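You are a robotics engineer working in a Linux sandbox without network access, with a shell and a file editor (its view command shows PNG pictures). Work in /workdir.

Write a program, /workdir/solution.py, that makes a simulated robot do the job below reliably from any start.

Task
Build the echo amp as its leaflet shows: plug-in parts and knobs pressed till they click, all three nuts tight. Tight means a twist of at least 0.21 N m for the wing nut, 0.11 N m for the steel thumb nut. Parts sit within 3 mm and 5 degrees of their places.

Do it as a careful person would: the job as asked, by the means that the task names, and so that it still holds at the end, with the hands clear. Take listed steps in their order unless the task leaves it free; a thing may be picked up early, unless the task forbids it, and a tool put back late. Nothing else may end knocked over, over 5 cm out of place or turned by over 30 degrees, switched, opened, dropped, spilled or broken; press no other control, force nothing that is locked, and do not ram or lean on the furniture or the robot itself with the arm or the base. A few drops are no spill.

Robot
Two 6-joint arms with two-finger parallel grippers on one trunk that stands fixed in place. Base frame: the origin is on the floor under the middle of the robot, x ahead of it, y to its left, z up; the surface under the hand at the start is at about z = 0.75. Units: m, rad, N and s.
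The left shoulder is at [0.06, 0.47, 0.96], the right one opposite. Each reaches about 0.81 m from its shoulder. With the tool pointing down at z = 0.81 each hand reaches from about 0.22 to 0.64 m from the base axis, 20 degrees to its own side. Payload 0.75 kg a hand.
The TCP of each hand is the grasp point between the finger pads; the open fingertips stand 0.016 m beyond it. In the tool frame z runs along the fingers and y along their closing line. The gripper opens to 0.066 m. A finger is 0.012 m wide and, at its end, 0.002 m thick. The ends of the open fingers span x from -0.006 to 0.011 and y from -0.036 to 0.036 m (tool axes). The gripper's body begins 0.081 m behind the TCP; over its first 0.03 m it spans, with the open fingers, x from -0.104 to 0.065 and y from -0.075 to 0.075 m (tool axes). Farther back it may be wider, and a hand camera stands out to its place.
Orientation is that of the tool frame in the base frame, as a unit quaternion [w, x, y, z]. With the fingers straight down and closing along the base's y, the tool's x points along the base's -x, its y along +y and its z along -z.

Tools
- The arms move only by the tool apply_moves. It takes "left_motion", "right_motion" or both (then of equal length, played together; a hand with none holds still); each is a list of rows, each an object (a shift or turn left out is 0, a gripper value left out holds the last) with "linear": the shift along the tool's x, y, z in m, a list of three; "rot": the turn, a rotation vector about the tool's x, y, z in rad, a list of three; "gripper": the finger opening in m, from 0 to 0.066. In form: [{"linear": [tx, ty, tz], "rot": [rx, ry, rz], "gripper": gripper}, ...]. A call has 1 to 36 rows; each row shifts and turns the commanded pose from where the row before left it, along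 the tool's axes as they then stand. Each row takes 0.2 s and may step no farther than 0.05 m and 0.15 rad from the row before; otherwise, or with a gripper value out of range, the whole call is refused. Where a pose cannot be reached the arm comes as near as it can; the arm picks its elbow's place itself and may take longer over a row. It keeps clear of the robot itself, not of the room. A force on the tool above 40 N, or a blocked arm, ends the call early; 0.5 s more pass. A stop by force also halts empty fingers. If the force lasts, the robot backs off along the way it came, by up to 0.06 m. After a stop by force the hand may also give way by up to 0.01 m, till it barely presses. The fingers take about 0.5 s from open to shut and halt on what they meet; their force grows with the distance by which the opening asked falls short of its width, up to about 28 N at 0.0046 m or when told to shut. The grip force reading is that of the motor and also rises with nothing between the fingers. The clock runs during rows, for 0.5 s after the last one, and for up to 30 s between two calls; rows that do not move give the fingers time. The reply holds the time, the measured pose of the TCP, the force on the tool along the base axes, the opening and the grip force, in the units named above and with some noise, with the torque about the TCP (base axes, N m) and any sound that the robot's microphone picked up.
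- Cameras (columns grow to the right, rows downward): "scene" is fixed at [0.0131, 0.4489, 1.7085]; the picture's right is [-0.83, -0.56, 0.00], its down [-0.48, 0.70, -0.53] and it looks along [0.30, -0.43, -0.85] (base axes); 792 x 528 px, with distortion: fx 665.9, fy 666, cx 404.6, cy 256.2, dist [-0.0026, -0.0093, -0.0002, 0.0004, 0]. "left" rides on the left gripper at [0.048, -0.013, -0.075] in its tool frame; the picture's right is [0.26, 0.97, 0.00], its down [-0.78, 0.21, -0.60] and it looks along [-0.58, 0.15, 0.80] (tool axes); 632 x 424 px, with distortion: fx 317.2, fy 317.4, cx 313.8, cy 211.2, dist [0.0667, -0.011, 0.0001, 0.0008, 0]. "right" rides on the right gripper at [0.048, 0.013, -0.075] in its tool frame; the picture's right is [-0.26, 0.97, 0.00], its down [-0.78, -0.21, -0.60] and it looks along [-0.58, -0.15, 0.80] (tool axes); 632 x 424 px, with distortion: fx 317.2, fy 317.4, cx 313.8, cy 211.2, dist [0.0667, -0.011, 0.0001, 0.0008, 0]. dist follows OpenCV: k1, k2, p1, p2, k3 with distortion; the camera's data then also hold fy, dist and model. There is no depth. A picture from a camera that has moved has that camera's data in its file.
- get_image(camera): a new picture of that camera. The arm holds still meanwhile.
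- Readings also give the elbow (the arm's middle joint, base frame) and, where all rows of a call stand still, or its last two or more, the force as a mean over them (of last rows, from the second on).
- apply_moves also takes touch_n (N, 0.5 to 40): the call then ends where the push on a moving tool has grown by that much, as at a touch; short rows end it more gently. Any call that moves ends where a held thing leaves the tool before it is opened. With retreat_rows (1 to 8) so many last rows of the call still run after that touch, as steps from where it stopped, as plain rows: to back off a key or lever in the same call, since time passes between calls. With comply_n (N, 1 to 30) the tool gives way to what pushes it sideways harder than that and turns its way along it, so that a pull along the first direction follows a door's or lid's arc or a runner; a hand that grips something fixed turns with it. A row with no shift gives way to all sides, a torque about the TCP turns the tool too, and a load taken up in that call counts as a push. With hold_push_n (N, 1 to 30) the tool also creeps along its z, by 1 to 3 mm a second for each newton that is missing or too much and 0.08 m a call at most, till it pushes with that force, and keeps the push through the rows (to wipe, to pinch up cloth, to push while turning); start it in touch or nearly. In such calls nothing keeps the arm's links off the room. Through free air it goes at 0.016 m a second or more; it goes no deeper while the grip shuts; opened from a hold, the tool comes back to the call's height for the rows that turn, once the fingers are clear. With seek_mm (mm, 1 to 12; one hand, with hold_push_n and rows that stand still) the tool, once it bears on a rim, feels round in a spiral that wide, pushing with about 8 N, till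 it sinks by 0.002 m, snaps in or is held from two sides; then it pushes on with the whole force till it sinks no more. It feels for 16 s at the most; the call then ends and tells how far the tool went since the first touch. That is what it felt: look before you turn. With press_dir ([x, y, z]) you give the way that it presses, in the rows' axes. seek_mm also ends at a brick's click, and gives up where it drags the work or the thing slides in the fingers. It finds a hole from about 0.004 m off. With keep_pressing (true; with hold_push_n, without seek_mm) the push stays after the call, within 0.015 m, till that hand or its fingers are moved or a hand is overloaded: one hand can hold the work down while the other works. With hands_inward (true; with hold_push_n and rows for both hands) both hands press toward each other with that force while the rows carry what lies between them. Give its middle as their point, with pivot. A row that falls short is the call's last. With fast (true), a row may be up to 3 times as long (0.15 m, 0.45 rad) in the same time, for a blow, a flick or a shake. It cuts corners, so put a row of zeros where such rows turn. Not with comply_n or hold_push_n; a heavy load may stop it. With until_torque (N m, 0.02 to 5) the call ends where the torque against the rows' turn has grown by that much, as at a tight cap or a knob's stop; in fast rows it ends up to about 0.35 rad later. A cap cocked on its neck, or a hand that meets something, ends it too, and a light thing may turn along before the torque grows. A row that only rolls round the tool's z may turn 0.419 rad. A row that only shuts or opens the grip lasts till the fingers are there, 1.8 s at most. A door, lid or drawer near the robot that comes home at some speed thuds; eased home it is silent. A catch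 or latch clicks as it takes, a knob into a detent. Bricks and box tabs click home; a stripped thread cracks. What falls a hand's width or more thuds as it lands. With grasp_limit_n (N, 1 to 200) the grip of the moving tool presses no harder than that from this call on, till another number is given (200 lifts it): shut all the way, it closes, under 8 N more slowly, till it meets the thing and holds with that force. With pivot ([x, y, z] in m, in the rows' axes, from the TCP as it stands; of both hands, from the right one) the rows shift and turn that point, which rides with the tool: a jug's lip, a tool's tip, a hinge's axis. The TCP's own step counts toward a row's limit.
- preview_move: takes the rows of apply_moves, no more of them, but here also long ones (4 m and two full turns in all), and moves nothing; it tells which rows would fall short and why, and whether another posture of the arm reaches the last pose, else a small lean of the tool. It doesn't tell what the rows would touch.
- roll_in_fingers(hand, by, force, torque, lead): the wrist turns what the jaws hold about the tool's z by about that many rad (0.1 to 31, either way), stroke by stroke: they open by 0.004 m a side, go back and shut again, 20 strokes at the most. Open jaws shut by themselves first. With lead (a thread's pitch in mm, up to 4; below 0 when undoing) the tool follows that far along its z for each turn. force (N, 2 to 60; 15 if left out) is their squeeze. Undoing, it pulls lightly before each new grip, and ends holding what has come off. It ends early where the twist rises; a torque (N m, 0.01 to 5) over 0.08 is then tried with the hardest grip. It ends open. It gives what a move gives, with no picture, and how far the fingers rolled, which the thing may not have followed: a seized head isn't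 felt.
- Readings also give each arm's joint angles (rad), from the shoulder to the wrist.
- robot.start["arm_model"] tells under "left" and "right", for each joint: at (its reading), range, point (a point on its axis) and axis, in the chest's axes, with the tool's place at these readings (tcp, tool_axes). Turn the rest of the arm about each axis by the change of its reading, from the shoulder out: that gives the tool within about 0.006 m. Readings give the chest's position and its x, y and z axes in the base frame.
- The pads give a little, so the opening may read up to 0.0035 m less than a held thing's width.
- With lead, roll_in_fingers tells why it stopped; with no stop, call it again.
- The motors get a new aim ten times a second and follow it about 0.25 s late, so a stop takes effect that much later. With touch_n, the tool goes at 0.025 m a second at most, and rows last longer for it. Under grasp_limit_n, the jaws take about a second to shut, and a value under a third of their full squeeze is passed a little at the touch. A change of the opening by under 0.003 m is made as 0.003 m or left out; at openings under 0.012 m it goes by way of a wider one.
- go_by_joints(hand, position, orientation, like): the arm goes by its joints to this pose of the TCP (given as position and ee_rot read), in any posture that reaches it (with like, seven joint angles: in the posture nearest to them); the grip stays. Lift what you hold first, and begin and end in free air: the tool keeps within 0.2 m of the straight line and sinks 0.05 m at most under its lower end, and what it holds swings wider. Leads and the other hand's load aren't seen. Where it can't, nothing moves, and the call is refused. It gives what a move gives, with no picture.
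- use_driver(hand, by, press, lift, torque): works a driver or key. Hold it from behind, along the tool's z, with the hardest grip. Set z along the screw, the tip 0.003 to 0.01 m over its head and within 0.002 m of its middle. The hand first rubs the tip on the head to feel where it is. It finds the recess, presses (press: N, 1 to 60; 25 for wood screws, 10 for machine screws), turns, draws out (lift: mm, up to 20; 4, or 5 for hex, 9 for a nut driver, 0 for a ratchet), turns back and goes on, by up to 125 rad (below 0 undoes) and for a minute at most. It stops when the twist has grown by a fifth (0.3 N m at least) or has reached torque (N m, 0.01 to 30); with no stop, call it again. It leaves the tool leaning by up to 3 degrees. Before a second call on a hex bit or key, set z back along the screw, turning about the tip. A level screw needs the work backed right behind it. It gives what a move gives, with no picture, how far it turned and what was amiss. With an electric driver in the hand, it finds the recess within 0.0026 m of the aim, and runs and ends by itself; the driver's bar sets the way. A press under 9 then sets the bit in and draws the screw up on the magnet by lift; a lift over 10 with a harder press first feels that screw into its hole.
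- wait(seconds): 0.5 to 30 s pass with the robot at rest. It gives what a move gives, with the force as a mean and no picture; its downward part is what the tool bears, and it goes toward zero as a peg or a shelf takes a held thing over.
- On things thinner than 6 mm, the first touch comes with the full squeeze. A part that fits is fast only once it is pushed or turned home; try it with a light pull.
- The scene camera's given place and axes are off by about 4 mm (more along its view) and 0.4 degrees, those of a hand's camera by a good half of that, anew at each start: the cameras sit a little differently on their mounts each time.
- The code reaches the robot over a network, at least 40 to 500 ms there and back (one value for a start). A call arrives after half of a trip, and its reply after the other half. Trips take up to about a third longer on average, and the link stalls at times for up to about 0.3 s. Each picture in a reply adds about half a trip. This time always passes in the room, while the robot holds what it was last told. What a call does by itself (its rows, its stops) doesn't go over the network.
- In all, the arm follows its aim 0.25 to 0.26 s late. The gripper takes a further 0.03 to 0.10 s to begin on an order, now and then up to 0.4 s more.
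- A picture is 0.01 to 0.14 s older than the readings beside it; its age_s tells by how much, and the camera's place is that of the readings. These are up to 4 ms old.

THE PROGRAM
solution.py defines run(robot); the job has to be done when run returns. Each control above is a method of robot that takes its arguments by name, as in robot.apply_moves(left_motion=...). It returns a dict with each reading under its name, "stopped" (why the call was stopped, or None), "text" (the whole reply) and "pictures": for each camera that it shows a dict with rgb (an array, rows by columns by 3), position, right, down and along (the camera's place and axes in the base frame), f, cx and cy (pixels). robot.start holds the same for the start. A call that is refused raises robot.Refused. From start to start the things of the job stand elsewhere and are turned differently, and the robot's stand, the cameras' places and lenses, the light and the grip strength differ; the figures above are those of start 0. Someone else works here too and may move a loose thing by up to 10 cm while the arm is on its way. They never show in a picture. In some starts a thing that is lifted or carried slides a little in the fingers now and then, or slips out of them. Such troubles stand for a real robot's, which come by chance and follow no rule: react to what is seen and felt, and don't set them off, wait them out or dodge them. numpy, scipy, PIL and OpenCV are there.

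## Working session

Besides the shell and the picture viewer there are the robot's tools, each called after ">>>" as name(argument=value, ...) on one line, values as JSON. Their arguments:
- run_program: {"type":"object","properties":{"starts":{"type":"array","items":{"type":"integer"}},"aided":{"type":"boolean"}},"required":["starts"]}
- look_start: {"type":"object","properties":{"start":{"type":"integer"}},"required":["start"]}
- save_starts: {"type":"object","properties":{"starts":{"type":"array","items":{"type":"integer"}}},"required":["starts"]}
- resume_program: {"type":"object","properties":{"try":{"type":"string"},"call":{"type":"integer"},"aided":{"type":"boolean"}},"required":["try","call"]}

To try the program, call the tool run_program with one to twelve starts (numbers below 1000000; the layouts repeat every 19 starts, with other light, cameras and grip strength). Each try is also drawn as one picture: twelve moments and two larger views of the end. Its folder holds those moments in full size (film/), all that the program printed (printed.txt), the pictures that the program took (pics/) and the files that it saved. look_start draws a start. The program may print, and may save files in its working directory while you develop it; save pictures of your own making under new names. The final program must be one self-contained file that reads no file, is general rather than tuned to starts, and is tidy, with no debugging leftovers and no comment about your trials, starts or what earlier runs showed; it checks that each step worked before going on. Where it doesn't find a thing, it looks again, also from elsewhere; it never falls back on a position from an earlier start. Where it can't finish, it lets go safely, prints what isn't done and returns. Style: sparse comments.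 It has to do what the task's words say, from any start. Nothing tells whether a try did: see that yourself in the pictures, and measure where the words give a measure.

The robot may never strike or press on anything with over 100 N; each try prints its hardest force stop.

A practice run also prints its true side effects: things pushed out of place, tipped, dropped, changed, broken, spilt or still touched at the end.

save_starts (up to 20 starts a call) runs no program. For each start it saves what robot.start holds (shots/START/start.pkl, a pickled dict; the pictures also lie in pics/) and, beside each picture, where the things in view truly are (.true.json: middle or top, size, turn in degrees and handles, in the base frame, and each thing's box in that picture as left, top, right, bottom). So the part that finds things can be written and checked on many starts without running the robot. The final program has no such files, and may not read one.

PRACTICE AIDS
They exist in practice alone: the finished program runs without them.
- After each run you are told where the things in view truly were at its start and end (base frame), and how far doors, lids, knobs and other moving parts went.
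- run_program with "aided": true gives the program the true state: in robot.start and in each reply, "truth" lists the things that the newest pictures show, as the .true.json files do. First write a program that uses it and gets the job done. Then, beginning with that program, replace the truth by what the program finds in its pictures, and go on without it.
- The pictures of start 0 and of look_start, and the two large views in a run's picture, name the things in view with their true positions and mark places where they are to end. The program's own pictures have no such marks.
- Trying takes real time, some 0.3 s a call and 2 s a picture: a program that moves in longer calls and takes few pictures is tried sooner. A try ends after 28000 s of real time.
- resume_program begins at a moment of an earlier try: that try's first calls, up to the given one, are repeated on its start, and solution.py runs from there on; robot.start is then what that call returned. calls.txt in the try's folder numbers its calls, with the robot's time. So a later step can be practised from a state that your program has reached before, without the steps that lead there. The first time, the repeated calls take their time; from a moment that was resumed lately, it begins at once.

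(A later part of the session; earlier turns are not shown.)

View /workdir/runs/065_start225/film.png

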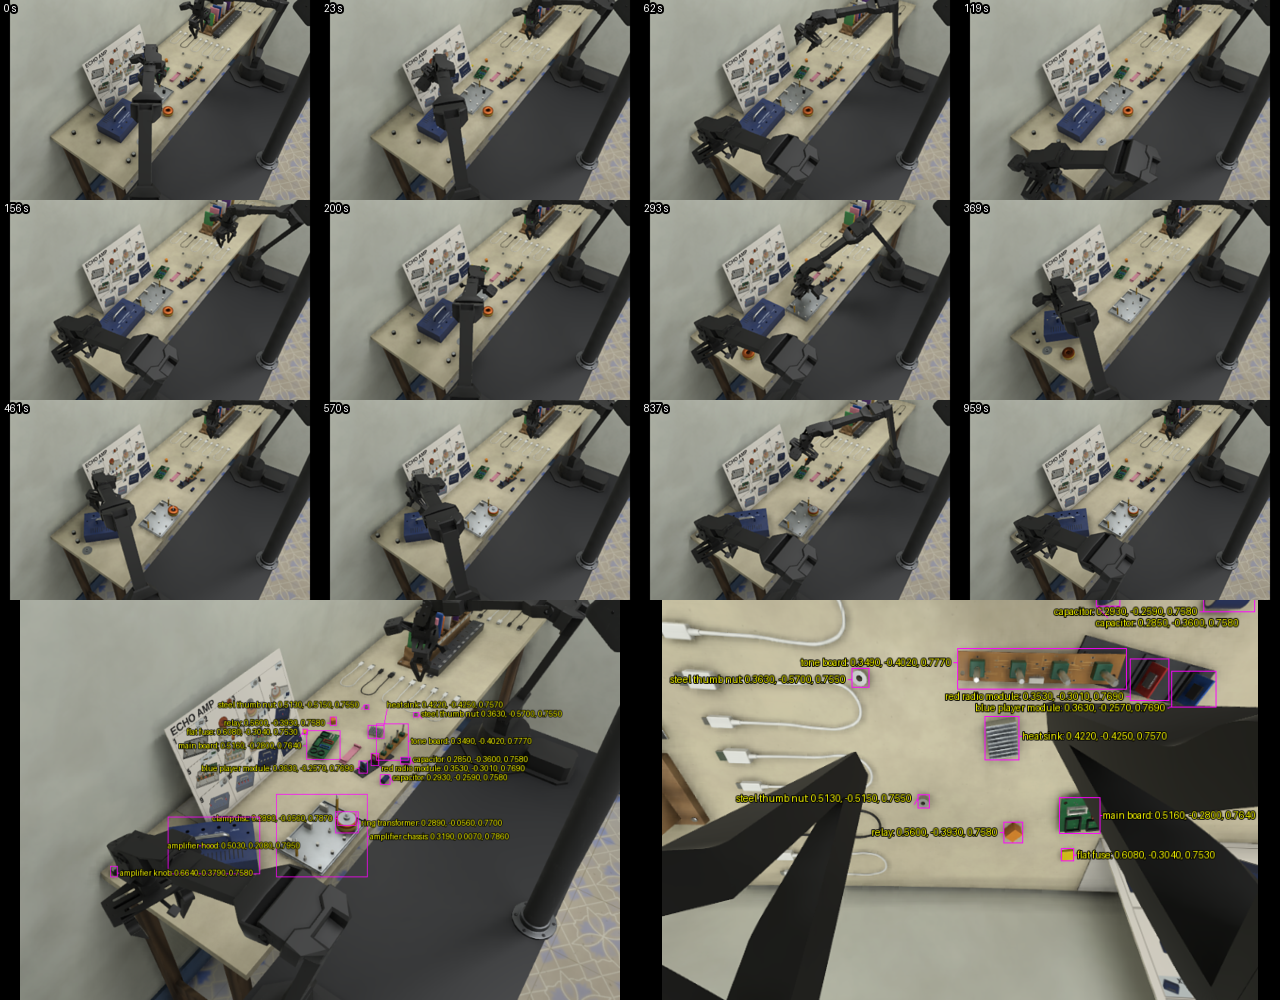

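```bash
cd /workdir/dev; cat src/p9_bench.py
```

```text
# ---------------------------------------------------------------- handling things

# Tool poses, from a point, that show the point at a slant between the open fingers.
PEEKS = np.array([pose(R=DOWN @ about(Y, lean * DEG)) @ pose((back, 0, -height))
                  for lean in LEANS[:9] for back, height in ((55, 50), (70, 85))])


class Bench(World):
    """The arms' skills at the table."""

    def travel(self, arm, goal, opening=None):
        if not self.other(arm).parked:
            self.park(self.other(arm))
        arm.parked = False
        self.steer(arm, goal, opening)

    def park(self, arm):
        side = np.sign(arm.shoulder[Y])
        self.steer(arm, pose((330, side * 480, 980), about(Z, -side * 0.3) @ DOWN))
        arm.parked = True

    def steer(self, arm, goal, opening=None, again=True):
        """Moves over everything to a pose. Near full stretch, friction alone may stop the arm; then it goes on once."""
        cargo = apply(arm.held.local, arm.held.shape.points) if arm.held else np.zeros((0, 3))
        path = route(self.room(), arm, goal, max(arm.gap, opening or 0), cargo)
        motions = np.diff([arm.exact_joints()] + path, axis=0)
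        path = [q + arm.trail(motion) for q, motion in zip(path, motions) if np.abs(motion).max() > 0.004]
        try:
            arm.follow(path + path[-1:])
        except Overloaded:
            if not again or arm.spare_reach(arm.T) > 50:
                raise
            self.steer(arm, goal, opening, False)
        if opening is not None and abs(opening - arm.opening) > 0.5:
            arm.grip(opening)
        arm.lead = np.zeros(6)

    def settle(self, arm, goal, sideways, upward):
        for _ in range(5):
            arm.land(goal)
            miss = apply(arm.T, PINCH) - apply(goal, PINCH)
            if norm(miss[:2]) < sideways and abs(miss[Z]) < upward:
                break

    def find_top(self, thing):
        """Looks at an end of a lying part to learn which end is its top."""
        tools = shifted(YAWS[:, None] @ PEEKS, thing.middle).reshape(-1, 4, 4)
        room, costs, votes = self.room([thing]), [], []
        for arm in self.arms:
            ways = (tools @ arm.camera.local)[:, :3, 3] - thing.middle
            sight = thing.middle + np.linspace(0.15, 1, 30)[:, None, None] * ways
            hidden = (sight[..., Z] < room.maps[4][room.cells(sight)]).any(0)
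            costs.append(grasp_costs(self.room(), arm, raised(tools, -10), 52, 0.1) + 9 * hidden + norm(ways) / 40
                         + 8 * (1 - np.abs(unit(ways) @ thing.T[:3, Z])))
        costs = np.array(costs)
        for _ in range(4):
            a, k = np.unravel_index(costs.argmin(), costs.shape)
            costs[a, norm(tools[:, :3, 3] - tools[k, :3, 3]) < 35] += 3
            arm = self.arms[a]
            self.travel(arm, tools[k], 66)
            if (arm.camera.place - thing.middle) @ thing.T[:3, Z] < 0:
                thing.local, votes = half_turned(thing.local, thing.shape), [-vote for vote in votes]
            view = self.view(arm)
            if not self.measure(view, arm, thing, NUDGED):
                self.lose(thing, "is not where it was")
            marked, plain = (view.shades(view.project(apply(thing.fit.T, points))[None])[0].mean(0)
                             for points in thing.kind.badge)
            silver = shade(SILVER) - shade(thing.shape.colour)
            votes.append((marked - plain) @ silver / (silver @ silver) - 0.24)
            self.note(view, arm, f"top {thing.name} {np.round(votes, 2)} {thing.fit.share:.2f}")  # DEV
            if abs(sum(votes)) > 0.12:
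                break
        if sum(votes) < 0:
            thing.local = half_turned(thing.local, thing.shape)
        thing.top_known = True

    def take(self, arm, thing, grip):
        start, width = thing.middle, grip.width

        def goal():
            return thing.T @ grip.T

        def check(least):
            if not self.measure(self.view(arm), arm, thing, NUDGED, least) or norm(thing.middle - start) > 12:
                self.lose(thing, "is not where it was")

        self.travel(arm, raised(goal(), 42), self.room([thing]).opening(goal(), grip))
        check(0.55)
        arm.land(raised(goal(), 14))
        check(0.42)
        if arm.opening < width + 11 and width < 50:
            self.settle(arm, raised(goal(), 7), 0.8, 1.5)
            arm.sink(arm.place[Z] - goal()[Z, 3])
            print("   tight", thing.name, (arm.place - goal()[:3, 3]).round(1))  # DEV
        else:
            self.settle(arm, goal(), 1.0, 0.8)
        off = twist_between(np.eye(4), inverse(arm.T) @ goal())
        arm.grip(0)
        if not max(width - 4.5, 0.6 * width) < arm.gap < width + 2:
            raise Failed(f"the grip missed the {thing.name}")
        if thing.kind not in self.origins or not (thing.askew or self.on_amp(thing)):
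            self.origins[thing.kind] = thing.T
        thing.reset(arm, nudged(np.eye(4), off * (1, 0, 1, 0, 1, 0)) @ inverse(grip.T), IN_HAND)
        arm.held, arm.load, arm.hold, thing.askew = thing, thing.kind.weight, grip, False

    def check_grip(self, arm, at_amp=False):
        """Measures how the held thing lies in the fingers."""
        thing = arm.held
        seen = self.look(arm, thing, SLIPPED, at_amp)
        slid = norm(apply(thing.local @ arm.hold.T, PINCH) - PINCH)
        print("   slid", round(slid, 1), round(arm.gap, 1)) if slid > 3 else None  # DEV
        if not seen or slid > 7 or arm.gap < 0.5 * arm.hold.width:
            raise Failed(f"the {thing.name} is not in the fingers as it was")

    def let_go(self, arm, parent):
        thing, arm.held, arm.load = arm.held, None, 0.0
        thing.attach(parent)
        arm.grip(self.room([thing]).opening(arm.T, arm.hold))
        arm.rise(35)

    def set_down(self, arm, T, checked=True):
        thing = arm.held

        def goal(height):
            return raised(T @ inverse(thing.local), height)

        self.travel(arm, goal(25))
        if checked:
            self.check_grip(arm)
        arm.land(goal(4))
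        arm.sink(thing.place[Z] - T[Z, 3] + 1)
        self.let_go(arm, None)
        thing.reset(None, T, SET_DOWN)
        if not self.look(arm, thing, doubt=NUDGED):
            self.lose(thing, "did not stay as it was set down")

    def refuge(self, arm):
        """Where to put down what the hand carries: a small thing on a bare spot, a large one where it came from."""
        thing, room = arm.held, self.room()
        poses, cramped = self.spots(room, thing, thing.place)
        poses = poses[:, None] @ thing.kind.turns
        costs = grasp_costs(room, arm, poses @ inverse(thing.local), arm.hold.width, 0.3) + cramped[:, None] + tilt_of(poses)
        if thing.shape.radius > 35 or np.isinf(costs).all():
            return self.origins[thing.kind]
        return poses[np.unravel_index(costs.argmin(), costs.shape)]

    def free(self, arm):
        """Puts down what the hand carries, opens it and lifts it clear."""
        thing = arm.held
        for _ in range(2):
            with suppress(Failed):
                arm.pause()
                if arm.held and not thing.mounted and arm.gap > 1.5:
                    arm.rise(25)
                    self.set_down(arm, self.refuge(arm), checked=False)
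        if arm.held and thing.mounted:
            thing.attach(None if thing is self.chassis else self.chassis)
        elif arm.held:
            self.forget(thing)
        arm.held, arm.load = None, 0.0
        with suppress(Stopped):
            arm.grip(min(arm.gap + 10, 66))
            arm.rise(45)

    def drag(self, arm, goal):
        """Pulls what the hand grips along the table till the tool is at the goal."""
        lead = np.zeros(6)
        for _ in range(10):
            way = twist_between(arm.T, goal)
            if norm(way[:2]) < 5:
                break
            q = arm.joints(nudged(arm.T, way * min(1, 20 / norm(way[:2]))))
            arm.go(q + lead)
            lead = np.clip(lead + 0.6 * (q - arm.exact_joints()), -0.1, 0.1)
        arm.go(arm.exact_joints())

    def haul(self, chassis, goal):
        """Slides the chassis over the table."""
        costs = self.costs(self.room([chassis]), CHASSIS, [chassis.T, goal], 0.3).sum(0)[..., 0]
        a, g = np.unravel_index(costs.argmin(), costs.shape)
        if np.isinf(costs.min()):
            raise Failed("the chassis is out of reach")
        arm = self.arms[a]
        self.take(arm, chassis, CHASSIS.grips[g])
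        for _ in range(8):
            chassis.loosen(NUDGED / 4 + IN_HAND / 4)
            way = twist_between(chassis.T, goal) if self.look(arm, chassis, doubt=NUDGED) else np.zeros(6)
            print("   haul", arm.name, way[:3].round(), (way[3:] / DEG).round(1), round(arm.gap, 1))  # DEV
            if norm(way[:2]) < 7:
                break
            self.drag(arm, nudged(chassis.T, way * min(1, 45 / norm(way[:2]))) @ inverse(chassis.local))
        self.let_go(arm, None)
        chassis.reset(None, CHASSIS.resting(chassis.T), HAULED)
        if not self.look(arm, chassis, doubt=NUDGED):
            raise Failed("the chassis is not where it was left")

    def spots(self, room, thing, goal):
        """Poses in which to set a thing down, for either arm and between the two, and how cramped they are."""
        if thing.kind is HOOD and self.on_amp(thing):
            return self.origins[HOOD][None], np.zeros(1)
        grid = np.array([(x, y, TABLE_Z) for x in range(290, 640, 10) for y in range(-520, 530, 10)])
        sole, large = thing.shape.footprint(0, 10), thing.shape.radius > 50
        free = np.max([room.free_radius(grid[:, None] + apply(T, sole)).min(1) for T in YAWS[:12]], 0)
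        far = np.array([norm(grid[:, :2] - arm.shoulder[:2]) for arm in self.arms])
        detour = norm(grid - thing.place) + norm(grid - goal)
        merits = [np.minimum(free, 90) - 0.5 * np.maximum(np.abs(d - 420) - 50, 0) - 0.05 * detour for d in far]
        merits += [np.minimum(free, 40) - 0.5 * np.maximum(far[k], 650) - np.maximum(far[1 - k], 560) for k in (0, 1)]
        merits += [np.minimum(free, 55) - np.maximum(far.max(0), 570)]
        chosen, left = [], free > 12
        for merit in merits * (4 if large else 2):
            if left.any():
                chosen.append(np.where(left, merit, -np.inf).argmax())
                left &= norm(grid - grid[chosen[-1]]) > 25
        kind, tilt = thing.kind, tilt_of(thing.T)
        rests = [rest for rest in kind.rests if tilt_of(rest) < 2.5] if kind.lies or tilt > 1 else kind.rests[:1]
        poses = kind.poses(rests + [kind.flip] * int(tilt > 2.5) + kind.teeters * int(tilt > 1))
        poses = shifted(poses, grid[chosen, None]).reshape(-1, 4, 4)
        free = room.free_radius(placed(poses, sole if thing.kind is HOOD else thing.shape.points)).min(1)
        return poses[free > 10], np.maximum(50 - free[free > 10], 0) / 20

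    def costs(self, room, kind, poses, lean_cost, askew=False):
        """Grasp costs by pose, arm, grip and symmetric turn of the part."""
        tools = np.reshape(poses, (-1, 1, 1, 4, 4)) @ kind.turns @ kind.tools[:, None]
        costs = [grasp_costs(room, arm, tools, kind.widths[:, None], lean_cost, askew) for arm in self.arms]
        grazes = (kind is TONE) * (kind.fines < MAKESHIFT)[:, None] * (tilt_of(np.reshape(poses, (-1, 1, 1, 1, 4, 4))) > 1)
        return np.stack(costs, 1) + kind.fines[:, None] + 25 * grazes

    def plan(self, thing, site, without=()):
        """The arm and grip to take a thing with and where to set it down first, if any. With no site, it is put aside."""
        kind, room, toll = thing.kind, self.room([thing, *without]), REGRASP * (1 + thing.regrasps / 2)
        here = self.costs(room, kind, thing.T, 0.3, thing.askew)[0]
        direct = np.full(here.shape[:2], np.inf)
        if site:
            direct = self.costs(room, kind, site.T, 1e3 if site.torque else 2.0)[0].min(-1)
            direct[:, kind.fines >= MAKESHIFT] = np.inf
        onward = direct
        if (here.min(-1) + direct).min() > toll:
            poses, cramped = self.spots(room, thing, site.T[:3, 3] if site else thing.place)
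            there = self.costs(room, kind, poses, 0.3) + cramped[:, None, None, None] / 2
            detour = norm(poses[:, :3, 3] - thing.place) / 400
            for _ in range(4):
                beyond = (there.min(-1) + onward).min((1, 2)) if site else detour
                through = there + toll + beyond[:, None, None, None]
                onward = np.minimum(direct, through.min((0, 3), initial=np.inf))
        total = here + onward[..., None]
        a, g, turn_index = np.unravel_index(total.argmin(), total.shape)
        if total.min() > 100:
            return None
        stop = None
        if direct[a, g] > onward[a, g]:
            k, other_turn = np.unravel_index(through[:, a, g].argmin(), through[:, a, g].shape)
            stop = poses[k] @ kind.turns[other_turn]
        self.total = total.min()  # DEV
        return self.arms[a], g, kind.turns[turn_index], stop

    def ease(self, thing, without=(), ghosts=()):
        """The cost of the best grip on a thing where it lies, as if other things were gone or were there."""
        room = Room(self.ground, self.bodies([thing, *without]) + list(ghosts))
        return self.costs(room, thing.kind, thing.T, 0.3, thing.askew).min()

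    def clear_away(self, things, areas, waiting=()):
        """Puts things aside, off the areas that these sets of points span."""
        ground = self.ground.copy()
        for area in areas:
            Room.stamp(self.ground, area * (1, 1, 0) + (TABLE_Z + 0.5) * UP)
        try:
            for thing in things:
                self.lift(thing, None, waiting)
        finally:
            self.ground = ground

    def unblock(self, thing, site, waiting):
        """Moves the loose things that keep the hand from a thing, or that lie where it has to be set down."""
        others = [other for other in self.loose() if other not in (thing, *waiting) and not other.perched]
        small = [other for other in others if other.kind is not HOOD]
        way = self.plan(thing, site, small) or self.plan(thing, site, others)
        if not way:
            return
        _, g, turned, stop = way
        hand = apply(thing.T @ turned @ thing.kind.tools[g], np.r_[BODY_POINTS, SHANK_POINTS * (1, 2, 1), SHANK_POINTS * (1, -2, 1)])
        areas = [np.r_[hand[hand[:, Z] < TABLE_Z + 100], thing.middle + 50 * YAWS[:, :3, X]]]
        areas += [] if stop is None else [apply(stop, thing.shape.footprint(20 if thing.kind is HOOD else 40))]
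        taken = np.zeros(Room.SIZE, np.float32)
        for area in areas:
            Room.stamp(taken, area)
        for other in sorted(others, key=lambda other: (other.kind is HOOD, norm(other.place - thing.place))):
            if taken[Room.cells(apply(other.T, other.shape.points))].any():
                self.clear_away([other], areas, (thing, *waiting))
                if self.plan(thing, site):
                    return

    def lift(self, thing, site, waiting=()):
        """Picks a thing up and, if it needs another grip, sets it down. Returns the arm that still holds it."""
        if not self.plan(thing, site):
            self.unblock(thing, site, waiting)
        if not thing.top_known and 1 < tilt_of(thing.T) < 2.5:
            self.find_top(thing)
        way = self.plan(thing, site)
        if not way:
            raise Failed(f"no way to bring the {thing.name} to its place")
        arm, g, turned, stop = way
        print("PLAN", thing.name, arm.name, "grip", g, thing.kind.widths[g], "tilt", round(180 - tilt_of(thing.T @ turned @ thing.kind.tools[g]) / DEG), "at", thing.place.round(), "stop", None if stop is None else (stop[:3, 3].round(), round(tilt_of(stop) / DEG)), round(self.total, 1))  # DEV
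        thing.local, grip = thing.local @ turned, thing.kind.grips[g]
        if stop is None and thing.shape.radius > 50:
            self.travel(arm, raised(site.T @ grip.T, 45), 66)
            if not self.bearings(self.view(arm), arm):
                raise Failed("the amp is not where it was")
        self.take(arm, thing, grip)
        arm.rise(20)
        self.check_grip(arm)
        if stop is None:
            return arm
        self.set_down(arm, stop)
        thing.regrasps += 1
        return None

    def fetch(self, thing, site):
        """Gets the thing into a hand that can bring it to its site. Returns that arm."""
        for _ in range(7):
            hides_amp = thing.kind is HOOD and self.on_amp(thing)
            arm = self.lift(thing, None if hides_amp else site)
            if arm:
                return arm
        raise Failed(f"the {thing.name} could not be regrasped")

    def enter(self, arm, site):
        """Lines the held part up over its site and lowers it in, feeling around if it does not go."""
        thing = arm.held
        tools = site.T @ site.kind.turns @ inverse(thing.local)
        awkward = grasp_costs(self.room(), arm, tools, arm.hold.width, 1.0)
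        roll = joints_for(shifted(tools, -arm.shoulder))[0][:, 5]
        site.local = site.local @ site.kind.turns[(np.minimum(awkward, 50) + 0.1 * np.abs(roll + 1.5 * (site.torque > 0))).argmin()]

        def goal(height, side=0):
            return shifted(site.T @ inverse(thing.local), side + (site.entry + height) * UP)

        def sunk():
            return site.entry - site.miss(thing)[1]

        for height in (60 if thing.kind is HOOD else 25, 70):
            self.travel(arm, goal(height))
            self.check_grip(arm, True)
            if self.amp_seen or thing.shape.radius > 50:
                break
        else:
            raise Failed("the amp is not where it was")
        bias = np.zeros(3)
        for attempt in range(10):
            side = 0.45 * np.sqrt(max(attempt - 1, 0)) * about(Z, 2.4 * attempt)[:, X]
            for landing in range(5):
                arm.land(goal(3, side + bias))
                if not landing:
                    self.check_grip(arm, True)
                off = apply(thing.T, site.keys) - apply(goal(3, side + bias) @ thing.local, site.keys)
                if norm(off[:, :2]).max() < site.play * (1 + landing / 5):
                    break
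            before = site.miss(thing)  # DEV
            arm.sink(4.5 - sunk())
            for depth in (-np.inf, 0.8):
                if depth < sunk() < 2.2:
                    arm.go(arm.aim + arm.lean_on(-3 * UP, thing.place))
            print("   enter", attempt, landing, np.round(before, 2), np.round(site.miss(thing), 2), bias.round(1), arm.force)  # DEV
            if sunk() < 0.8:
                bias = np.clip(bias + 0.5 * (site.T[:3, 3] + side - thing.place) * (1, 1, 0), -2, 2)
            elif sunk() < 2.2 and site.clicks and attempt > 1:
                self.press(arm, thing.place, (7, 10, 13))
            if sunk() > 2.2 or "snap" in arm.heard:
                return
        raise Failed(f"the {thing.name} does not go in")

    def press(self, arm, point, forces):
        """Bears down harder and harder till a part is heard to click or something gives."""
        q, level = arm.aim, arm.place[Z]
        with suppress(Stopped):
            for force in forces:
                if "snap" in arm.heard or arm.place[Z] < level - 2.5:
                    break
                arm.go(q + arm.lean_on(-force * UP, point))
                print("   press", force, arm.force, round(arm.place[Z] - level, 1), arm.heard)  # DEV

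    def insert(self, thing, site):
        """Brings a part to its site. A nut is left in the fingers, on the start of its thread."""
        arm = self.fetch(thing, site)
        site.arm, arm.heard = arm, ""
        self.enter(arm, site)
        if site.torque:
            arm.sink(site.miss(thing)[1] - 4)
            return site.adopt(thing, 5, THREADED)
        if "snap" not in arm.heard:
            arm.sink(site.miss(thing)[1] + 0.5)
            self.press(arm, thing.place, (7, 10, 13, 16) if site.clicks else (3,))
        if not site.clicks and site.miss(thing)[1] > 4:
            raise Failed(f"the {thing.name} does not go down to its seat")
        site.part, thing.mounted = thing, True
        print("   seat", np.round(site.miss(thing), 2))  # DEV
        site.done = site.clicks and "snap" in arm.heard
        arm.relax()
        self.chassis.loosen(JOLTED * (1 + site.miss(thing)[0] ** 2))
        self.let_go(arm, site.base)
        site.adopt(thing, 0, SEATED)
        seen = self.look(arm, thing, SLIPPED, True)
        sideways, height = site.miss(thing)
        print("   left", seen, np.round(site.miss(thing), 2))  # DEV
        site.done = "snap" in arm.heard if site.clicks else seen and sideways < 3 and height < 2

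    def push_home(self, site):
        """Presses on the top of a part that stands in its socket, with the fingertips."""
        thing, kind = site.part, site.kind
        top = thing.shape.high[Z] * UP
        lengthwise = (kind.widths == kind.widths[kind.fines == 0].max()) & (tilt_of(kind.tools) > 2)
        grips = (kind.turns[:, None] @ kind.tools[lengthwise]).reshape(-1, 4, 4)
        grips = shifted(grips, top - (grips @ (PINCH[X], 0, TIP, 1))[:, :3])
        room, tools = self.room([thing]), thing.T @ grips
        costs = np.array([grasp_costs(room, arm, tools, -3, 2.0) + 0.01 * norm((tools - arm.T)[:, :3, Y]) + arm.parked
                          for arm in self.arms])
        a, g = np.unravel_index(costs.argmin(), costs.shape)
        arm, grip = self.arms[a], grips[g]
        self.travel(arm, raised(thing.T @ grip, 25), 0 if kind.shape.high[:2].max() < 11 else 12)
        if not self.look(arm, thing, SLIPPED, True) or site.miss(thing)[0] > 4:
            site.disown()
            raise Failed(f"the {thing.name} is not in its socket")
        self.settle(arm, raised(thing.T @ grip, 4), 1.2, 2)
        arm.heard = ""
        arm.sink(4.5)
        self.press(arm, apply(thing.T, top), (10, 14, 18))
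        arm.rise(30)
        site.done |= "snap" in arm.heard
        self.chassis.loosen(JOLTED)

    def nut_grip(self, site, ahead):
        """The tool's pose at the start of a stroke, with the nut so far ahead of the roll axis."""
        nut, arm, winged = site.part, site.arm, site.kind is WING
        heading = joints_for(shifted(pose(nut.place, DOWN), -arm.shoulder))[0][5] + 1.45
        R = about(Z, heading + winged * wrap(yaw_of(nut.T) - heading, np.pi)) @ DOWN
        return pose(nut.place + (TIP + (4.5 if winged else 3.8) - site.miss(nut)[1]) * UP - ahead * R[:, X], R)

    def screw(self, site):
        """Turns a nut home in strokes. A wing nut is tight at its torque, a round one once the fingers have slipped on it."""
        nut, arm, winged = site.part, site.arm, site.kind is WING
        opening, free, proof, rubs = 48 if winged else 34, [], 0.0, False
        if not arm.held:
            self.travel(arm, raised(self.nut_grip(site, 0), 25), opening)
            if not self.look(arm, nut, SLIPPED, True) and self.amp_seen:
                site.disown()
                self.lose(nut, "is not on its thread")
        for stroke in range(32):
            height = site.miss(nut)[1]
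            near_seat = height < (2 if rubs else 1)
            if not arm.held:
                self.settle(arm, self.nut_grip(site, 2.5 if near_seat else 0.8), 1.0, 0.7)
                arm.grip(0)
                if arm.gap < 9:
                    raise Failed(f"the grip missed the {nut.name}")
                arm.held = nut
            nut.attach(arm)
            start, roll, idle = arm.aim, arm.q[5], np.mean(free) if free else 0.1
            if winged:
                extra = arm.twist(np.pi, 0.45, idle + 1.45 * site.torque) - idle
                proof += 0.5 * (near_seat and extra[-1] >= 1.45 * site.torque)
            else:
                extra = (arm.twist(1.8, 0.3) if near_seat else arm.twist(np.pi, 0.45, idle + 1.1 * site.torque)) - idle
                proof += near_seat * max(extra.mean() - 0.02, 0) / (2.2 * site.torque)
            free += list(extra + idle) if stroke and height > 2 else []
            rubs, turned, arm.held = extra[-3:].mean() > 0.06, arm.q[5] - roll, None
            site.adopt(nut, max(height - turned / 7.3, 0), THREADED + winged * spread(0, (0, 0, 15)))
            self.chassis.loosen(4 * JOLTED)
            arm.grip(opening)
            if not stroke or height < 2:
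                self.look(arm, nut, at_amp=True)
            arm.go(start)
            if not self.look(arm, nut, at_amp=True) and not self.amp_seen:
                raise Failed("the amp is not where it was")
            print("   stroke", stroke, np.round(site.miss(nut), 1), round(idle, 3), (extra * 100).round(), round(proof, 2), TRUE(self, nut))  # DEV
            if proof >= 1:
                site.done = True
                return arm.rise(35)
        raise Failed(f"the {nut.name} does not tighten")
```

```bash
cd /workdir/dev; cat src/pA_job.py
```

```text
# ---------------------------------------------------------------- the job

# Where a hand goes to survey its side of the table: x, y, z, yaw and lean in degrees.
TOUR = ([(320, 120, 1090, 0, 8)] + [(270, y, 960, 0, 0) for y in (20, 190, 360, 520)]
        + [(400, y, 950, 0, 12) for y in (450, 250, 70)]
        + [(480, y, 970, 90, 18) for y in (130, 250, 370)] + [(480, y, 970, -90, 18) for y in (400, 280, 160)])


class Job(Bench):
    def __init__(self, robot):
        super().__init__(robot)
        self.tours = 0

    def survey(self):
        """Tours the table with both hand cameras, each time along another way."""
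        shots, offset = [], about(Z, 2.4 * self.tours) @ (30, 0, -15) * (self.tours > 0)
        self.tours += 1
        for arm in self.arms:
            side = np.sign(arm.shoulder[Y])
            for x, y, z, yaw, lean in TOUR:
                R = about(Y, -lean * DEG) @ about(Z, side * (yaw + offset[Y] / 2) * DEG) @ DOWN
                self.travel(arm, pose((x, side * y, z) + offset, R), 66)
                shots.append((arm, arm.reply, arm.picture()))
        self.keep(shots)  # DEV
        try:
            self.take_stock(shots)
        finally:
            for arm in self.arms:
                arm.pause()

    def toll(self, site, shifts):
        """How awkward it is for either arm to bring its part to a site, with the chassis shifted in these ways."""
        kind, room, tolls = site.kind, self.room(self.things), []
        for arm in self.arms:
            far = norm((site.T[:3, 3] + shifts - arm.shoulder)[:, :2]) + 20 * (kind is HOOD)
            handed = all(norm((thing.place - arm.shoulder)[:2]) > 700 for thing in self.all_of(kind))
            tolls.append((np.maximum(far - 550, 0) / 30) ** 2 + 50 * (site.torque > 0) * (far > 580)
                         + handed * (1.5 + kind.shape.radius / 25))
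            if kind.shape.radius > 50 and self.all_of(kind):
                tools = kind.tools[(kind.fines < MAKESHIFT) & (tilt_of(kind.tools) > 2.4)]
                widths = kind.widths[(kind.fines < MAKESHIFT) & (tilt_of(kind.tools) > 2.4)]
                there = grasp_costs(room, arm, shifted(site.T, shifts)[:, None] @ tools, widths, 2.0).min(1)
                here = grasp_costs(room, arm, self.all_of(kind)[0].T @ kind.tools, kind.widths, 0.3).min()
                tolls[-1] += 50 * np.isinf(there) + kind.shape.radius / 8 * np.isinf(here)
        return np.min(tolls, 0)

    def berth(self, chassis):
        """The shift of the chassis that brings its sites best into reach, and the loose things in its way."""
        shifts = np.array([(x, y, 0) for x in range(-220, 50, 10) for y in range(-150, 160, 10)], float)
        steps = np.linspace(0, 1, 13)[:, None, None, None]
        movable = [thing for thing in self.loose() if thing.kind.perch < 2]
        sole = apply(chassis.T, chassis.shape.footprint(0, 18))
        free = self.room(movable + [chassis]).free_radius(sole + steps * shifts[:, None]).min(2)
        clear = (free[2:] >= np.clip(free[0] - 1, 2, 10)).all(0) | ~shifts.any(1)
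        shifts, hinders = shifts[clear], []
        cost = norm(shifts) / 80 + np.maximum(16 - free[-1, clear], 0) / 8 + 0.7 * shifts.any(1)
        cost += sum(self.toll(site, shifts) for site in self.sites)
        for thing in movable:
            points = apply(inverse(chassis.T), apply(thing.T, thing.shape.points) - steps * shifts[:, None])
            gap = (np.abs(points[..., :2]) - chassis.shape.high[:2]).max(-1).min(2)
            hinders.append((gap < np.minimum(gap[0] - 1, 12)).any(0) | (gap[-1] < 14) & (thing.kind is not HOOD))
            cost += {TONE: 3, HOOD: 8}.get(thing.kind, 1) * hinders[-1]
        best = cost.argmin()
        print("   berth", shifts[best], round(cost[best], 1), [thing.name for thing, hinder in zip(movable, hinders) if hinder[best]])  # DEV
        return shifts[best], [thing for thing, hinder in zip(movable, hinders) if hinder[best]]

    def make_room(self):
        """Clears the way and slides the chassis to where both hands reach it."""
        chassis = self.chassis
        for _ in range(3):
            shift, hindrances = self.berth(chassis)
            lane = apply(chassis.T, chassis.shape.footprint(20))
            self.clear_away(hindrances, [np.r_[lane, lane + shift]])
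            if not shift.any():
                return
            self.haul(chassis, shifted(chassis.T, shift))

    def make_way(self, site):
        """Puts aside the loose things that the hood would put out of reach."""
        hood = self.all_of(HOOD)[0]
        near = [thing for thing in self.loose() if thing is not hood and norm(thing.place - site.T[:3, 3]) < 220]
        self.clear_away([thing for thing in near if self.ease(thing, [hood], [(hood.shape, site.T)]) > 5],
                        [apply(site.T, hood.shape.footprint(30))])

    def pick(self, site):
        """The part for a site. Like parts are shared out from right to left."""
        spare = sorted((thing for thing in self.loose() if thing.kind is site.kind), key=lambda thing: thing.place[Y])
        places = sorted(other.T[Y, 3] for other in self.sites if other.kind is site.kind and not other.part)
        if not spare:
            raise Failed(f"no {site.kind.name} is in sight")
        for thing in spare:
            if site.miss(thing)[0] < 12:
                return thing
        return spare[min(places.index(site.T[Y, 3]), len(spare) - 1)]

    def fill(self, site):
        """Does one step of the leaflet. A part that will not click is taken out, and turned over if it may be upside down."""
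        thing = site.part or self.pick(site)
        if site.kind is HOOD and not site.part:
            self.make_way(site)
        for _ in range(3):
            if not site.part:
                self.insert(thing, site)
            if site.torque:
                self.screw(site)
            elif site.clicks and not site.done:
                self.push_home(site)
            if site.done:
                return self.reseat(site)
            site.disown()
            if not site.clicks:
                break
            if thing.two_way:
                thing.local = thing.local @ site.kind.flip
        raise Failed(f"the {site.kind.name} is not seated")

    def reseat(self, site):
        """Presses the plug-in parts round a site again if one was heard to come loose."""
        if "pop" in site.arm.heard:
            for other in self.sites:
                if other.clicks and other.done and norm(other.T[:3, 3] - site.T[:3, 3]) < 45:
                    other.done = False
                    self.push_home(other)
                    other.done = True

    def work(self):
        """Goes on from where the job stands."""
        self.survey()
        if not any(site.part for site in self.sites):
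            if self.missing():
                self.survey()
            self.sites = leaflet(self.chassis)
            self.make_room()
        for site in self.undone():
            self.fill(site)

    def undone(self):
        return [site for site in self.sites if not site.done]

    def build(self):
        """Works till the amp is built or the same step has gone wrong several times."""
        for arm in self.arms:
            self.measure_fingers(arm, self.robot.start["pictures"][arm.name])
        setbacks = []
        while setbacks.count(len(self.undone())) < 5:
            try:
                return self.work()
            except Failed as trouble:
                print(f"Setback: {trouble}.")
                setbacks.append(len(self.undone()))
                for arm in self.arms:
                    if not arm.parked:
                        self.free(arm)
                for thing in self.loose() if self.sites and setbacks.count(setbacks[-1]) > 1 else ():
                    if thing.kind is self.undone()[0].kind:
                        self.forget(thing)


def run(robot):
    job = Job(robot)
    job.build()
    for arm in job.arms:
        with suppress(Failed):
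            job.park(arm)
    undone = [site.kind.name for site in job.undone()] if job.sites else ["everything"]
    print("Not done: " + ", ".join(undone) + "." if undone else "The amp is built.")
```

```bash
cd /workdir/dev; cat src/p8_world.py
```

```text
# ---------------------------------------------------------------- the table and its things

LYING = np.diag(np.r_[1, 1, 0.3, 0.6 * DEG, 0.6 * DEG, 3 * DEG] ** 2)
PROPPED = spread((1, 1, 3), (2, 2, 3))
ASKEW = spread(3, 5)
UNCALIBRATED = spread((15, 15, 12), (4, 4, 6))
ROUGH = spread((6, 6, 1.5), (0.5, 0.5, 8))
SLIPPED = spread((3, 3, 3), (5, 5, 3))
NUDGED = spread((4, 4, 0.3), (0.5, 0.5, 6))
JOLTED = spread((0.7, 0.7, 0), (0, 0, 0.25))
SHOVED = spread((4, 4, 0), (0, 0, 2))
SET_DOWN = spread((1.5, 1.5, 0.3), (0.4, 0.4, 3))
HAULED = spread((3, 3, 1), (0.1, 0.1, 2))
SEATED = spread((0.6, 0.6, 0.2), (0.25, 0.25, 1))
THREADED = spread((0.3, 0.3, 0.5), (0.3, 0.3, 1))
REGRASP = 3.0
LARGE_MARKS, SMALL_MARKS = (HOOD, MAIN, CHASSIS), (TONE, NUT, KNOB)
IN_HAND = spread((1.5, 0.6, 1.0), (1, 2, 1.5))
FINGERS = {side: finger_shape(side, 0) for side in (-1, 1)}
FINGER_COVERS = {side: finger_shape(side, 1.0) for side in (-1, 1)}


class Thing(Frame):
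    def __init__(self, kalman, kind, T, cov):
        super().__init__(kalman, None, T, cov)
        self.kind, self.shape, self.name, self.mounted = kind, kind.shape, kind.name, kind is CHASSIS
        self.top_known, self.two_way = not kind.badge, kind.lies or tilt_of(T) > 1
        self.regrasps, self.askew, self.fit = 0, False, None

    @property
    def middle(self):
        return apply(self.T, self.shape.middle)

    @property
    def perched(self):
        return not self.parent and self.kind.perch > 2 and self.place[Z] > TABLE_Z + 2 and tilt_of(self.T) < 0.3


class Site:
    """Where a part belongs: on which other site, how high above its seat it enters, and which points must line up."""

    def __init__(self, kind, under, place, entry=0.0, keys=((0, 0, 0),), play=0.6, clicks=False, torque=0.0):
        self.kind, self.under, self.local, self.entry = kind, under, pose(place), entry
        self.keys, self.play, self.clicks, self.torque = np.array(keys, float), play, clicks, torque
        self.part, self.arm, self.done = None, None, False

    @property
    def base(self):
        return self.under.part

    @property
    def T(self):
        return (self.base or self.under).T @ self.local

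    def miss(self, thing):
        """How far the thing's key points are off sideways, and how high above the seat."""
        off = apply(inverse(self.T) @ thing.T, self.keys) - self.keys
        return norm(off[:, :2]).max(), off[:, Z].mean()

    def adopt(self, part, height, cov):
        """From now on the part rides on the amp, so high above its seat."""
        self.part, part.mounted = part, True
        part.reset(self.base, self.local @ pose((0, 0, height), about(Z, yaw_of(inverse(self.T) @ part.T))), cov)

    def disown(self):
        """Counts the part as loose again."""
        self.part.attach(None)
        self.part.mounted, self.part = False, None


def leaflet(chassis):
    """The sites in the order of the leaflet's steps."""
    def socket(kind, x, y, *_, **options):
        return Site(kind, main, (x, y, 1.6), 4.7, clicks=True, **options)

    root = Site(CHASSIS, None, (0, 0, 0))
    root.part = chassis
    tone = Site(TONE, root, (0, -46, 30), 8.5, [(-71, 6, 0), (71, 6, 0)], 0.8)
    main = Site(MAIN, root, (34, 30, 17.1), 8.5, [(-53, -22, 0), (53, -22, 0)], 0.8)
    return [Site(RING, root, (*POST, 7), 46), Site(DISC, root, (*POST, 33), 20),
            Site(WING, root, (*POST, 41.7), 11.3, torque=0.21), tone, main,
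            socket(FUSE, *SOCKETS["fuse"]), socket(RELAY, *SOCKETS["relay"]), *(socket(CAP, *at) for at in CAP_SOCKETS),
            socket(SINK, *SOCKETS["sink"], keys=[(-20, 0, 0), (20, 0, 0)]),
            socket(BLUE_MODULE, *SOCKETS["blue"]), socket(RED_MODULE, *SOCKETS["red"]),
            Site(HOOD, root, (0, 0, 7), 15.4, [(*at, 0) for at in STUDS], 0.9),
            *(Site(NUT, root, (*at, 61), 11, torque=0.11) for at in STUDS),
            *(Site(KNOB, tone, (x, 0, 33), 12, clicks=True) for x, _ in SHAFTS)]


class World:
    """The table with its things, as far as the cameras have shown them."""

    def __init__(self, robot):
        self.robot, self.kalman, self.things = robot, Filter(), []
        self.arms = [Arm(robot, self.kalman, name) for name in HANDS]
        self.ground, self.searched = np.full(Room.SIZE, TABLE_Z, np.float32), PLAN[..., X] < 660
        self.sites, self.origins, self.lost, self.in_vain, self.amp_seen = [], {}, {}, 0, False

    @property
    def chassis(self):
        return self.things[0]

    def other(self, arm):
        return self.arms[arm is self.arms[0]]

    def add(self, kind, T, cov):
        self.things.append(Thing(self.kalman, kind, T, cov))
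        return self.things[-1]

    def forget(self, thing):
        """Strikes a loose thing off, so that it is looked for anew."""
        self.things.remove(thing)
        self.lost[thing.kind] = thing.place

    def lose(self, thing, how):
        if not thing.mounted:
            self.forget(thing)
        raise Failed(f"the {thing.name} {how}")

    def all_of(self, kind):
        return [thing for thing in self.things if thing.kind is kind]

    def loose(self):
        return [thing for thing in self.things if not thing.mounted and not thing.parent]

    def on_amp(self, thing):
        points = apply(inverse(self.chassis.T) @ thing.T, thing.shape.points)
        return (np.abs(points[:, :2]) < CHASSIS.shape.high[:2] - 5).all(1).any()

    def bodies(self, without=()):
        return [(thing.shape, thing.T) for thing in self.things if thing not in without]

    def room(self, without=()):
        return Room(self.ground, [(t.shape, t.T) for t in self.things if t not in without and t.parent not in self.arms])

    def view(self, arm, picture=None):
        picture = picture or arm.picture()
        tool = inverse(arm.camera.local)
        own = [(FINGER_COVERS[side], tool @ pose((0, side * arm.gap / 2, 0))) for side in (-1, 1)]
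        return View(picture, arm.camera.T, own, arm.gain)

    def fit(self, view, H, shape, T, others, doubt=0):
        cov = self.kalman.doubt(H) + doubt
        J = view.jacobian(apply(T, shape.middle)[None], T[:3, 3])[0]
        reach = min(3 * np.sqrt(np.linalg.eigvalsh(J @ cov @ J.T).max()), 45)
        return view.track(shape, T, cov, others, reach if reach > 4 else 0)

    def accept(self, view, arm, H, T, fit, floor):
        soften = np.linalg.inv(np.eye(6) + fit.info @ floor)
        self.kalman.update(H, soften @ fit.info, soften @ (fit.info @ twist_between(T, fit.T) + fit.pull))
        view.camera = arm.camera.T

    def measure(self, view, arm, thing, doubt=None, least=0.55):
        """Fits a known thing to the picture and, if it matches, learns from that. With doubt, it may have shifted."""
        if not view.shows(thing.middle, thing.shape.radius):
            return False
        T, others = thing.T, [(t.shape, t.T) for t in self.things if t is not thing]
        if thing.kind in (BLUE_MODULE, RED_MODULE) and thing.perched:
            others.append((RACK, T))
        H = thing.against(arm.camera)
        mover = self.chassis if doubt is SHOVED else thing
        fit = self.fit(view, H, thing.shape, T, others)
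        if doubt is not None and fit.share < 0.9:
            A = lever(mover.place, thing.place)
            fits = [self.fit(view, H, thing.shape, T, others, A @ doubt @ A.T)]
            fits += [view.track(thing.shape, T, self.kalman.doubt(H) + doubt, others, start=raised(T, -sag))
                     for sag in (0, 4, 8, 12) if thing is arm.held]
            fits += [view.track(thing.shape, T @ spin(turn * DEG), self.kalman.doubt(H) + doubt, others)
                     for turn in range(-75, 91, 15) if thing.kind is WING]
            wider = max(fits, key=lambda fit: fit.share * min(fit.count, 30))
            if wider.share > max(fit.share + 0.08, 0.55) and wider.count > 60 * (doubt is SHOVED):
                fit = wider
        thing.fit = fit
        if fit.share < (0.4 if thing is arm.held else least) or fit.count < 15:
            return False
        step = twist_between(T, fit.T)
        surprise = (step @ fit.info @ step - 2 * np.trace(fit.info @ self.kalman.doubt(H))) / fit.count - 0.7
        if doubt is not None and surprise > 0:
            mover.loosen(doubt * min(surprise / 25, 1))
        size, ray = thing.shape.radius, thing.middle - view.camera[:3, 3]
        floor = spread(0.12, 0.15 / size / DEG)
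        floor[:3, :3] += np.outer(ray, ray) * ((0.5 if thing is arm.held else 0.2) / size) ** 2
        self.accept(view, arm, H, T, fit, floor)
        return True

    def measure_fingers(self, arm, picture=None):
        view = self.view(arm, picture)
        view.own = []
        for side in (-1, 1):
            T = arm.T @ pose((0, side * arm.gap / 2, 0))
            H = arm.against(arm.camera, T[:3, 3])
            fit = self.fit(view, H, FINGERS[side], T, [])
            if fit.share > 0.6:
                self.accept(view, arm, H, T, fit, spread(0.3, 0.3))

    def bearings(self, view, arm, but=None):
        """Measures parts of the amp, which may have slid as a whole. Tells whether one was seen."""
        seen = False
        for kind in LARGE_MARKS + SMALL_MARKS:
            for mark in self.all_of(kind):
                if mark.mounted and mark is not but:
                    seen |= self.measure(view, arm, mark, SHOVED if kind in LARGE_MARKS and not seen else None)
        return seen

    def look(self, arm, thing, doubt=None, at_amp=False):
        """Measures a thing in a new picture, and the amp too if asked. Tells whether the thing was seen."""
        view = self.view(arm)
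        self.amp_seen = at_amp and self.bearings(view, arm, thing)
        return self.measure(view, arm, thing, doubt)

    def recall(self, shot):
        """The view of an earlier picture, from where its camera is now believed to have been."""
        arm, reply, picture = shot
        arm.take_in(reply)
        arm.moved_to(camera_pose(picture) @ inverse(arm.mount))
        return self.view(arm, picture)

    def scans(self, shots, without=()):
        return [Scan(self.recall(shot), self.bodies(without)) for shot in shots]

    def sightings(self, shots):
        """Guesses at the chassis in single pictures of an arm whose errors are still unknown, the best first."""
        found = []
        for shot in shots:
            scan = Scan(self.recall(shot), [])
            found += [(merit, T, shot) for merit, T in find([scan], CHASSIS, CHASSIS.usual, PLAN[..., X] < 640, 2, UNCALIBRATED)[:1]]
            if found and found[-1][0] > 1.25:
                break
        return sorted((guess for guess in found if guess[0] > 0.75), key=lambda guess: -guess[0])

    def anchor(self, shots):
        """Finds the chassis, and by it the arms' largest errors."""
        found = [self.sightings([shot for shot in shots if shot[0] is arm]) for arm in self.arms]
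        pairs = [(a, b) for a, b in itertools.product(*found) if norm(twist_between(a[1], b[1]) * (1, 1, 1, 0, 0, 250)) < 120]
        if not pairs:
            raise Failed("the chassis is not in sight")
        pair = max(pairs, key=lambda pair: pair[0][0] + pair[1][0])
        chassis = self.add(CHASSIS, CHASSIS.resting(pair[0][1]), spread((60, 60, 1), (0.1, 0.1, 20)))
        for _, T, shot in pair:
            view, arm = self.recall(shot), shot[0]
            H = chassis.against(arm.camera)
            fit = view.track(chassis.shape, chassis.T, self.kalman.doubt(H), start=T)
            self.accept(view, arm, H, chassis.T, fit, spread(1, 0.5))
        self.study(shots, chassis)

    def study(self, shots, thing):
        """Measures a thing in all these pictures, the surest ones first."""
        for least in (0.8, 0.7, 0.55):
            shots = [shot for shot in shots if not self.measure(self.recall(shot), shot[0], thing, least=least)]

    def candidates(self, shots, scans, kind, count):
        """Guesses at things of a kind, as merit, pose and doubt. Near where one was lost, it may have fallen anyhow."""
        cov, tips = (PROPPED if kind is TONE else LYING) + ROUGH, kind in self.lost and kind.shape.radius > 25
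        found, guesses = find(scans, kind, kind.usual, self.searched, count + 2, cov), []
        if kind in self.lost:
            near, loose = norm(PLAN - self.lost[kind][:2]) < 160 + 80 * self.in_vain, self.loose()
            over_amp = [Scan(self.recall(shot), [(t.shape, t.T) for t in loose], self.bodies(loose)) for shot in shots]
            for rest in kind.rests:
                found += find(scans, kind, kind.poses([rest]), near & self.searched, count + 1, cov)
                if tips:
                    guesses += [(merit - 0.08, T, ASKEW) for merit, T in find_askew(over_amp, kind, rest, near, ASKEW)]
        for merit, T in found:
            rest = kind.resting(T)
            tipped = tips and norm(apply(T - rest, kind.shape.points)).max() > 6
            guesses.append((merit, T, ASKEW) if tipped else (merit, rest, cov - ROUGH * (0, 0, 1, 1, 1, 0)))
        return guesses

    def discover(self, shots, scans, kind):
        """Adds the missing things of a kind that the pictures show."""
        count, grey = KIT[kind] - len(self.all_of(kind)), np.ptp(kind.shape.colour[:3]) < 20
        least = np.clip(1.07 - 0.07 * self.in_vain, 0.8, 1.0 if grey else 0.85)
        print("|" + kind.name[:4], end="")  # DEV
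        for merit, T, cov in sorted(self.candidates(shots, scans, kind, count), key=first, reverse=True):
            middle = apply(T, kind.shape.middle)
            if all(norm(middle - thing.middle) > 12 for thing in self.things):  # DEV
                print(f" {merit:.2f}" + "a" * (cov is ASKEW) + "*" * int(count and merit > least), end="")  # DEV
            if count and merit > least and all(norm(middle - thing.middle) > 12 for thing in self.things):
                count -= 1
                thing = self.add(kind, T, cov)
                thing.askew = cov is ASKEW
                self.study([shots[k] for k in best_scans(self.scans(shots, self.things) if thing.askew else scans, kind.shape, T, 3)]
                           if kind.shape.radius < 50 else shots, thing)
                for scan in scans:
                    scan.leave_out([(thing.shape, thing.T)])

    def chart(self, scans):
        """Maps what stands on the table besides the kit."""
        heights = relief(scans, self.bodies())
        self.searched = (heights >= TABLE_Z) & (heights <= TABLE_Z + CLUTTER) & (PLAN[..., X] > TABLE_EDGE - 10)
        cells = [np.clip((Room.CORNER[k] + np.arange(Room.SIZE[k]) - PLAN[0, 0, k]) / PACE + 0.5, 0, PLAN.shape[k] - 1)
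                 for k in (X, Y)]
        self.ground = heights[np.ix_(*(axis.astype(int) for axis in cells))]
        for thing in self.things:
            if thing.perched:
                Room.stamp(self.ground, apply(thing.T, thing.shape.footprint(-6 if thing.kind is MAIN else 4)))

    def confirm(self, shots, scans, thing, least=0.6):
        """Tells whether the best pictures show the thing where it is believed to be."""
        seen = [self.measure(self.recall(shots[k]), shots[k][0], thing, SHOVED if thing.mounted else SET_DOWN, least)
                for k in best_scans(scans, thing.shape, thing.T, 4)]
        print("   unconfirmed", thing.name, seen) if 2 * sum(seen) < len(seen) else None  # DEV
        return 2 * sum(seen) >= len(seen)

    def track_down(self, shots, scans, mark):
        """Finds the amp again by one of its parts, after it has been shoved."""
        chassis, before = self.chassis, self.chassis.T
        for _, T in find(scans, mark.kind, mark.kind.usual, norm(PLAN - mark.middle[:2]) < 200, 3, PROPPED + ROUGH):
            T = T if T[:3, X] @ before[:3, X] > 0 else half_turned(T, mark.shape)
            chassis.reset(None, CHASSIS.resting(T @ inverse(mark.T) @ chassis.T), HAULED)
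            self.study(shots, mark)
            if self.confirm(shots, scans, mark):
                return
        chassis.reset(None, before, HAULED)

    def review(self, shots):
        """Makes sure of the amp, and forgets the loose things that are no longer where they were."""
        for shot in shots:
            self.bearings(self.recall(shot), shot[0])
        loose, scans = self.loose(), self.scans(shots, self.things)
        mark = next(mark for kind in LARGE_MARKS for mark in self.all_of(kind) if mark.mounted)
        if not self.confirm(shots, scans, mark):
            if len(loose) == len(self.things) - 1:
                return self.things.clear()
            self.track_down(shots, scans, mark)
        scans = self.scans(shots, loose)
        for thing in loose:
            if not self.confirm(shots, scans, thing):
                self.forget(thing)

    def search_sites(self, shots):
        """Looks whether lost parts stand at the sites that they were brought to."""
        for site in self.sites:
            if site.arm and not site.part and site.kind in self.missing():
                thing = self.add(site.kind, raised(site.T, 3 * (site.torque > 0)), spread((1, 1, 3), (1, 1, 10)))
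                if self.confirm(shots, self.scans(shots, self.things), thing, 0.7) and site.miss(thing)[0] < 3:
                    site.adopt(thing, site.miss(thing)[1], SEATED)
                    site.done = not (site.clicks or site.torque) and site.miss(thing)[1] < 2
                else:
                    self.things.remove(thing)

    def take_stock(self, shots):
        """Finds the kit in the pictures of a tour, the large parts first, as they teach the arms' errors."""
        for arm in self.arms:
            arm.gain = np.median([View(picture, camera_pose(picture)).gain for taker, _, picture in shots if taker is arm], 0)
        if self.things:
            self.review(shots)
        if not self.things:
            self.anchor(shots)
        for kind in self.missing():
            if kind.shape.radius > 50:
                self.discover(shots, self.scans(shots), kind)
        scans = self.scans(shots)
        self.chart(scans)
        for _ in range(2):
            for kind in self.missing():
                self.discover(shots, scans, kind)
            self.chart(scans)
        self.search_sites(shots)
        self.in_vain = self.in_vain + 1 if self.missing() else 0

    def missing(self):
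        return [kind for kind, count in KIT.items() if len(self.all_of(kind)) < count]
```

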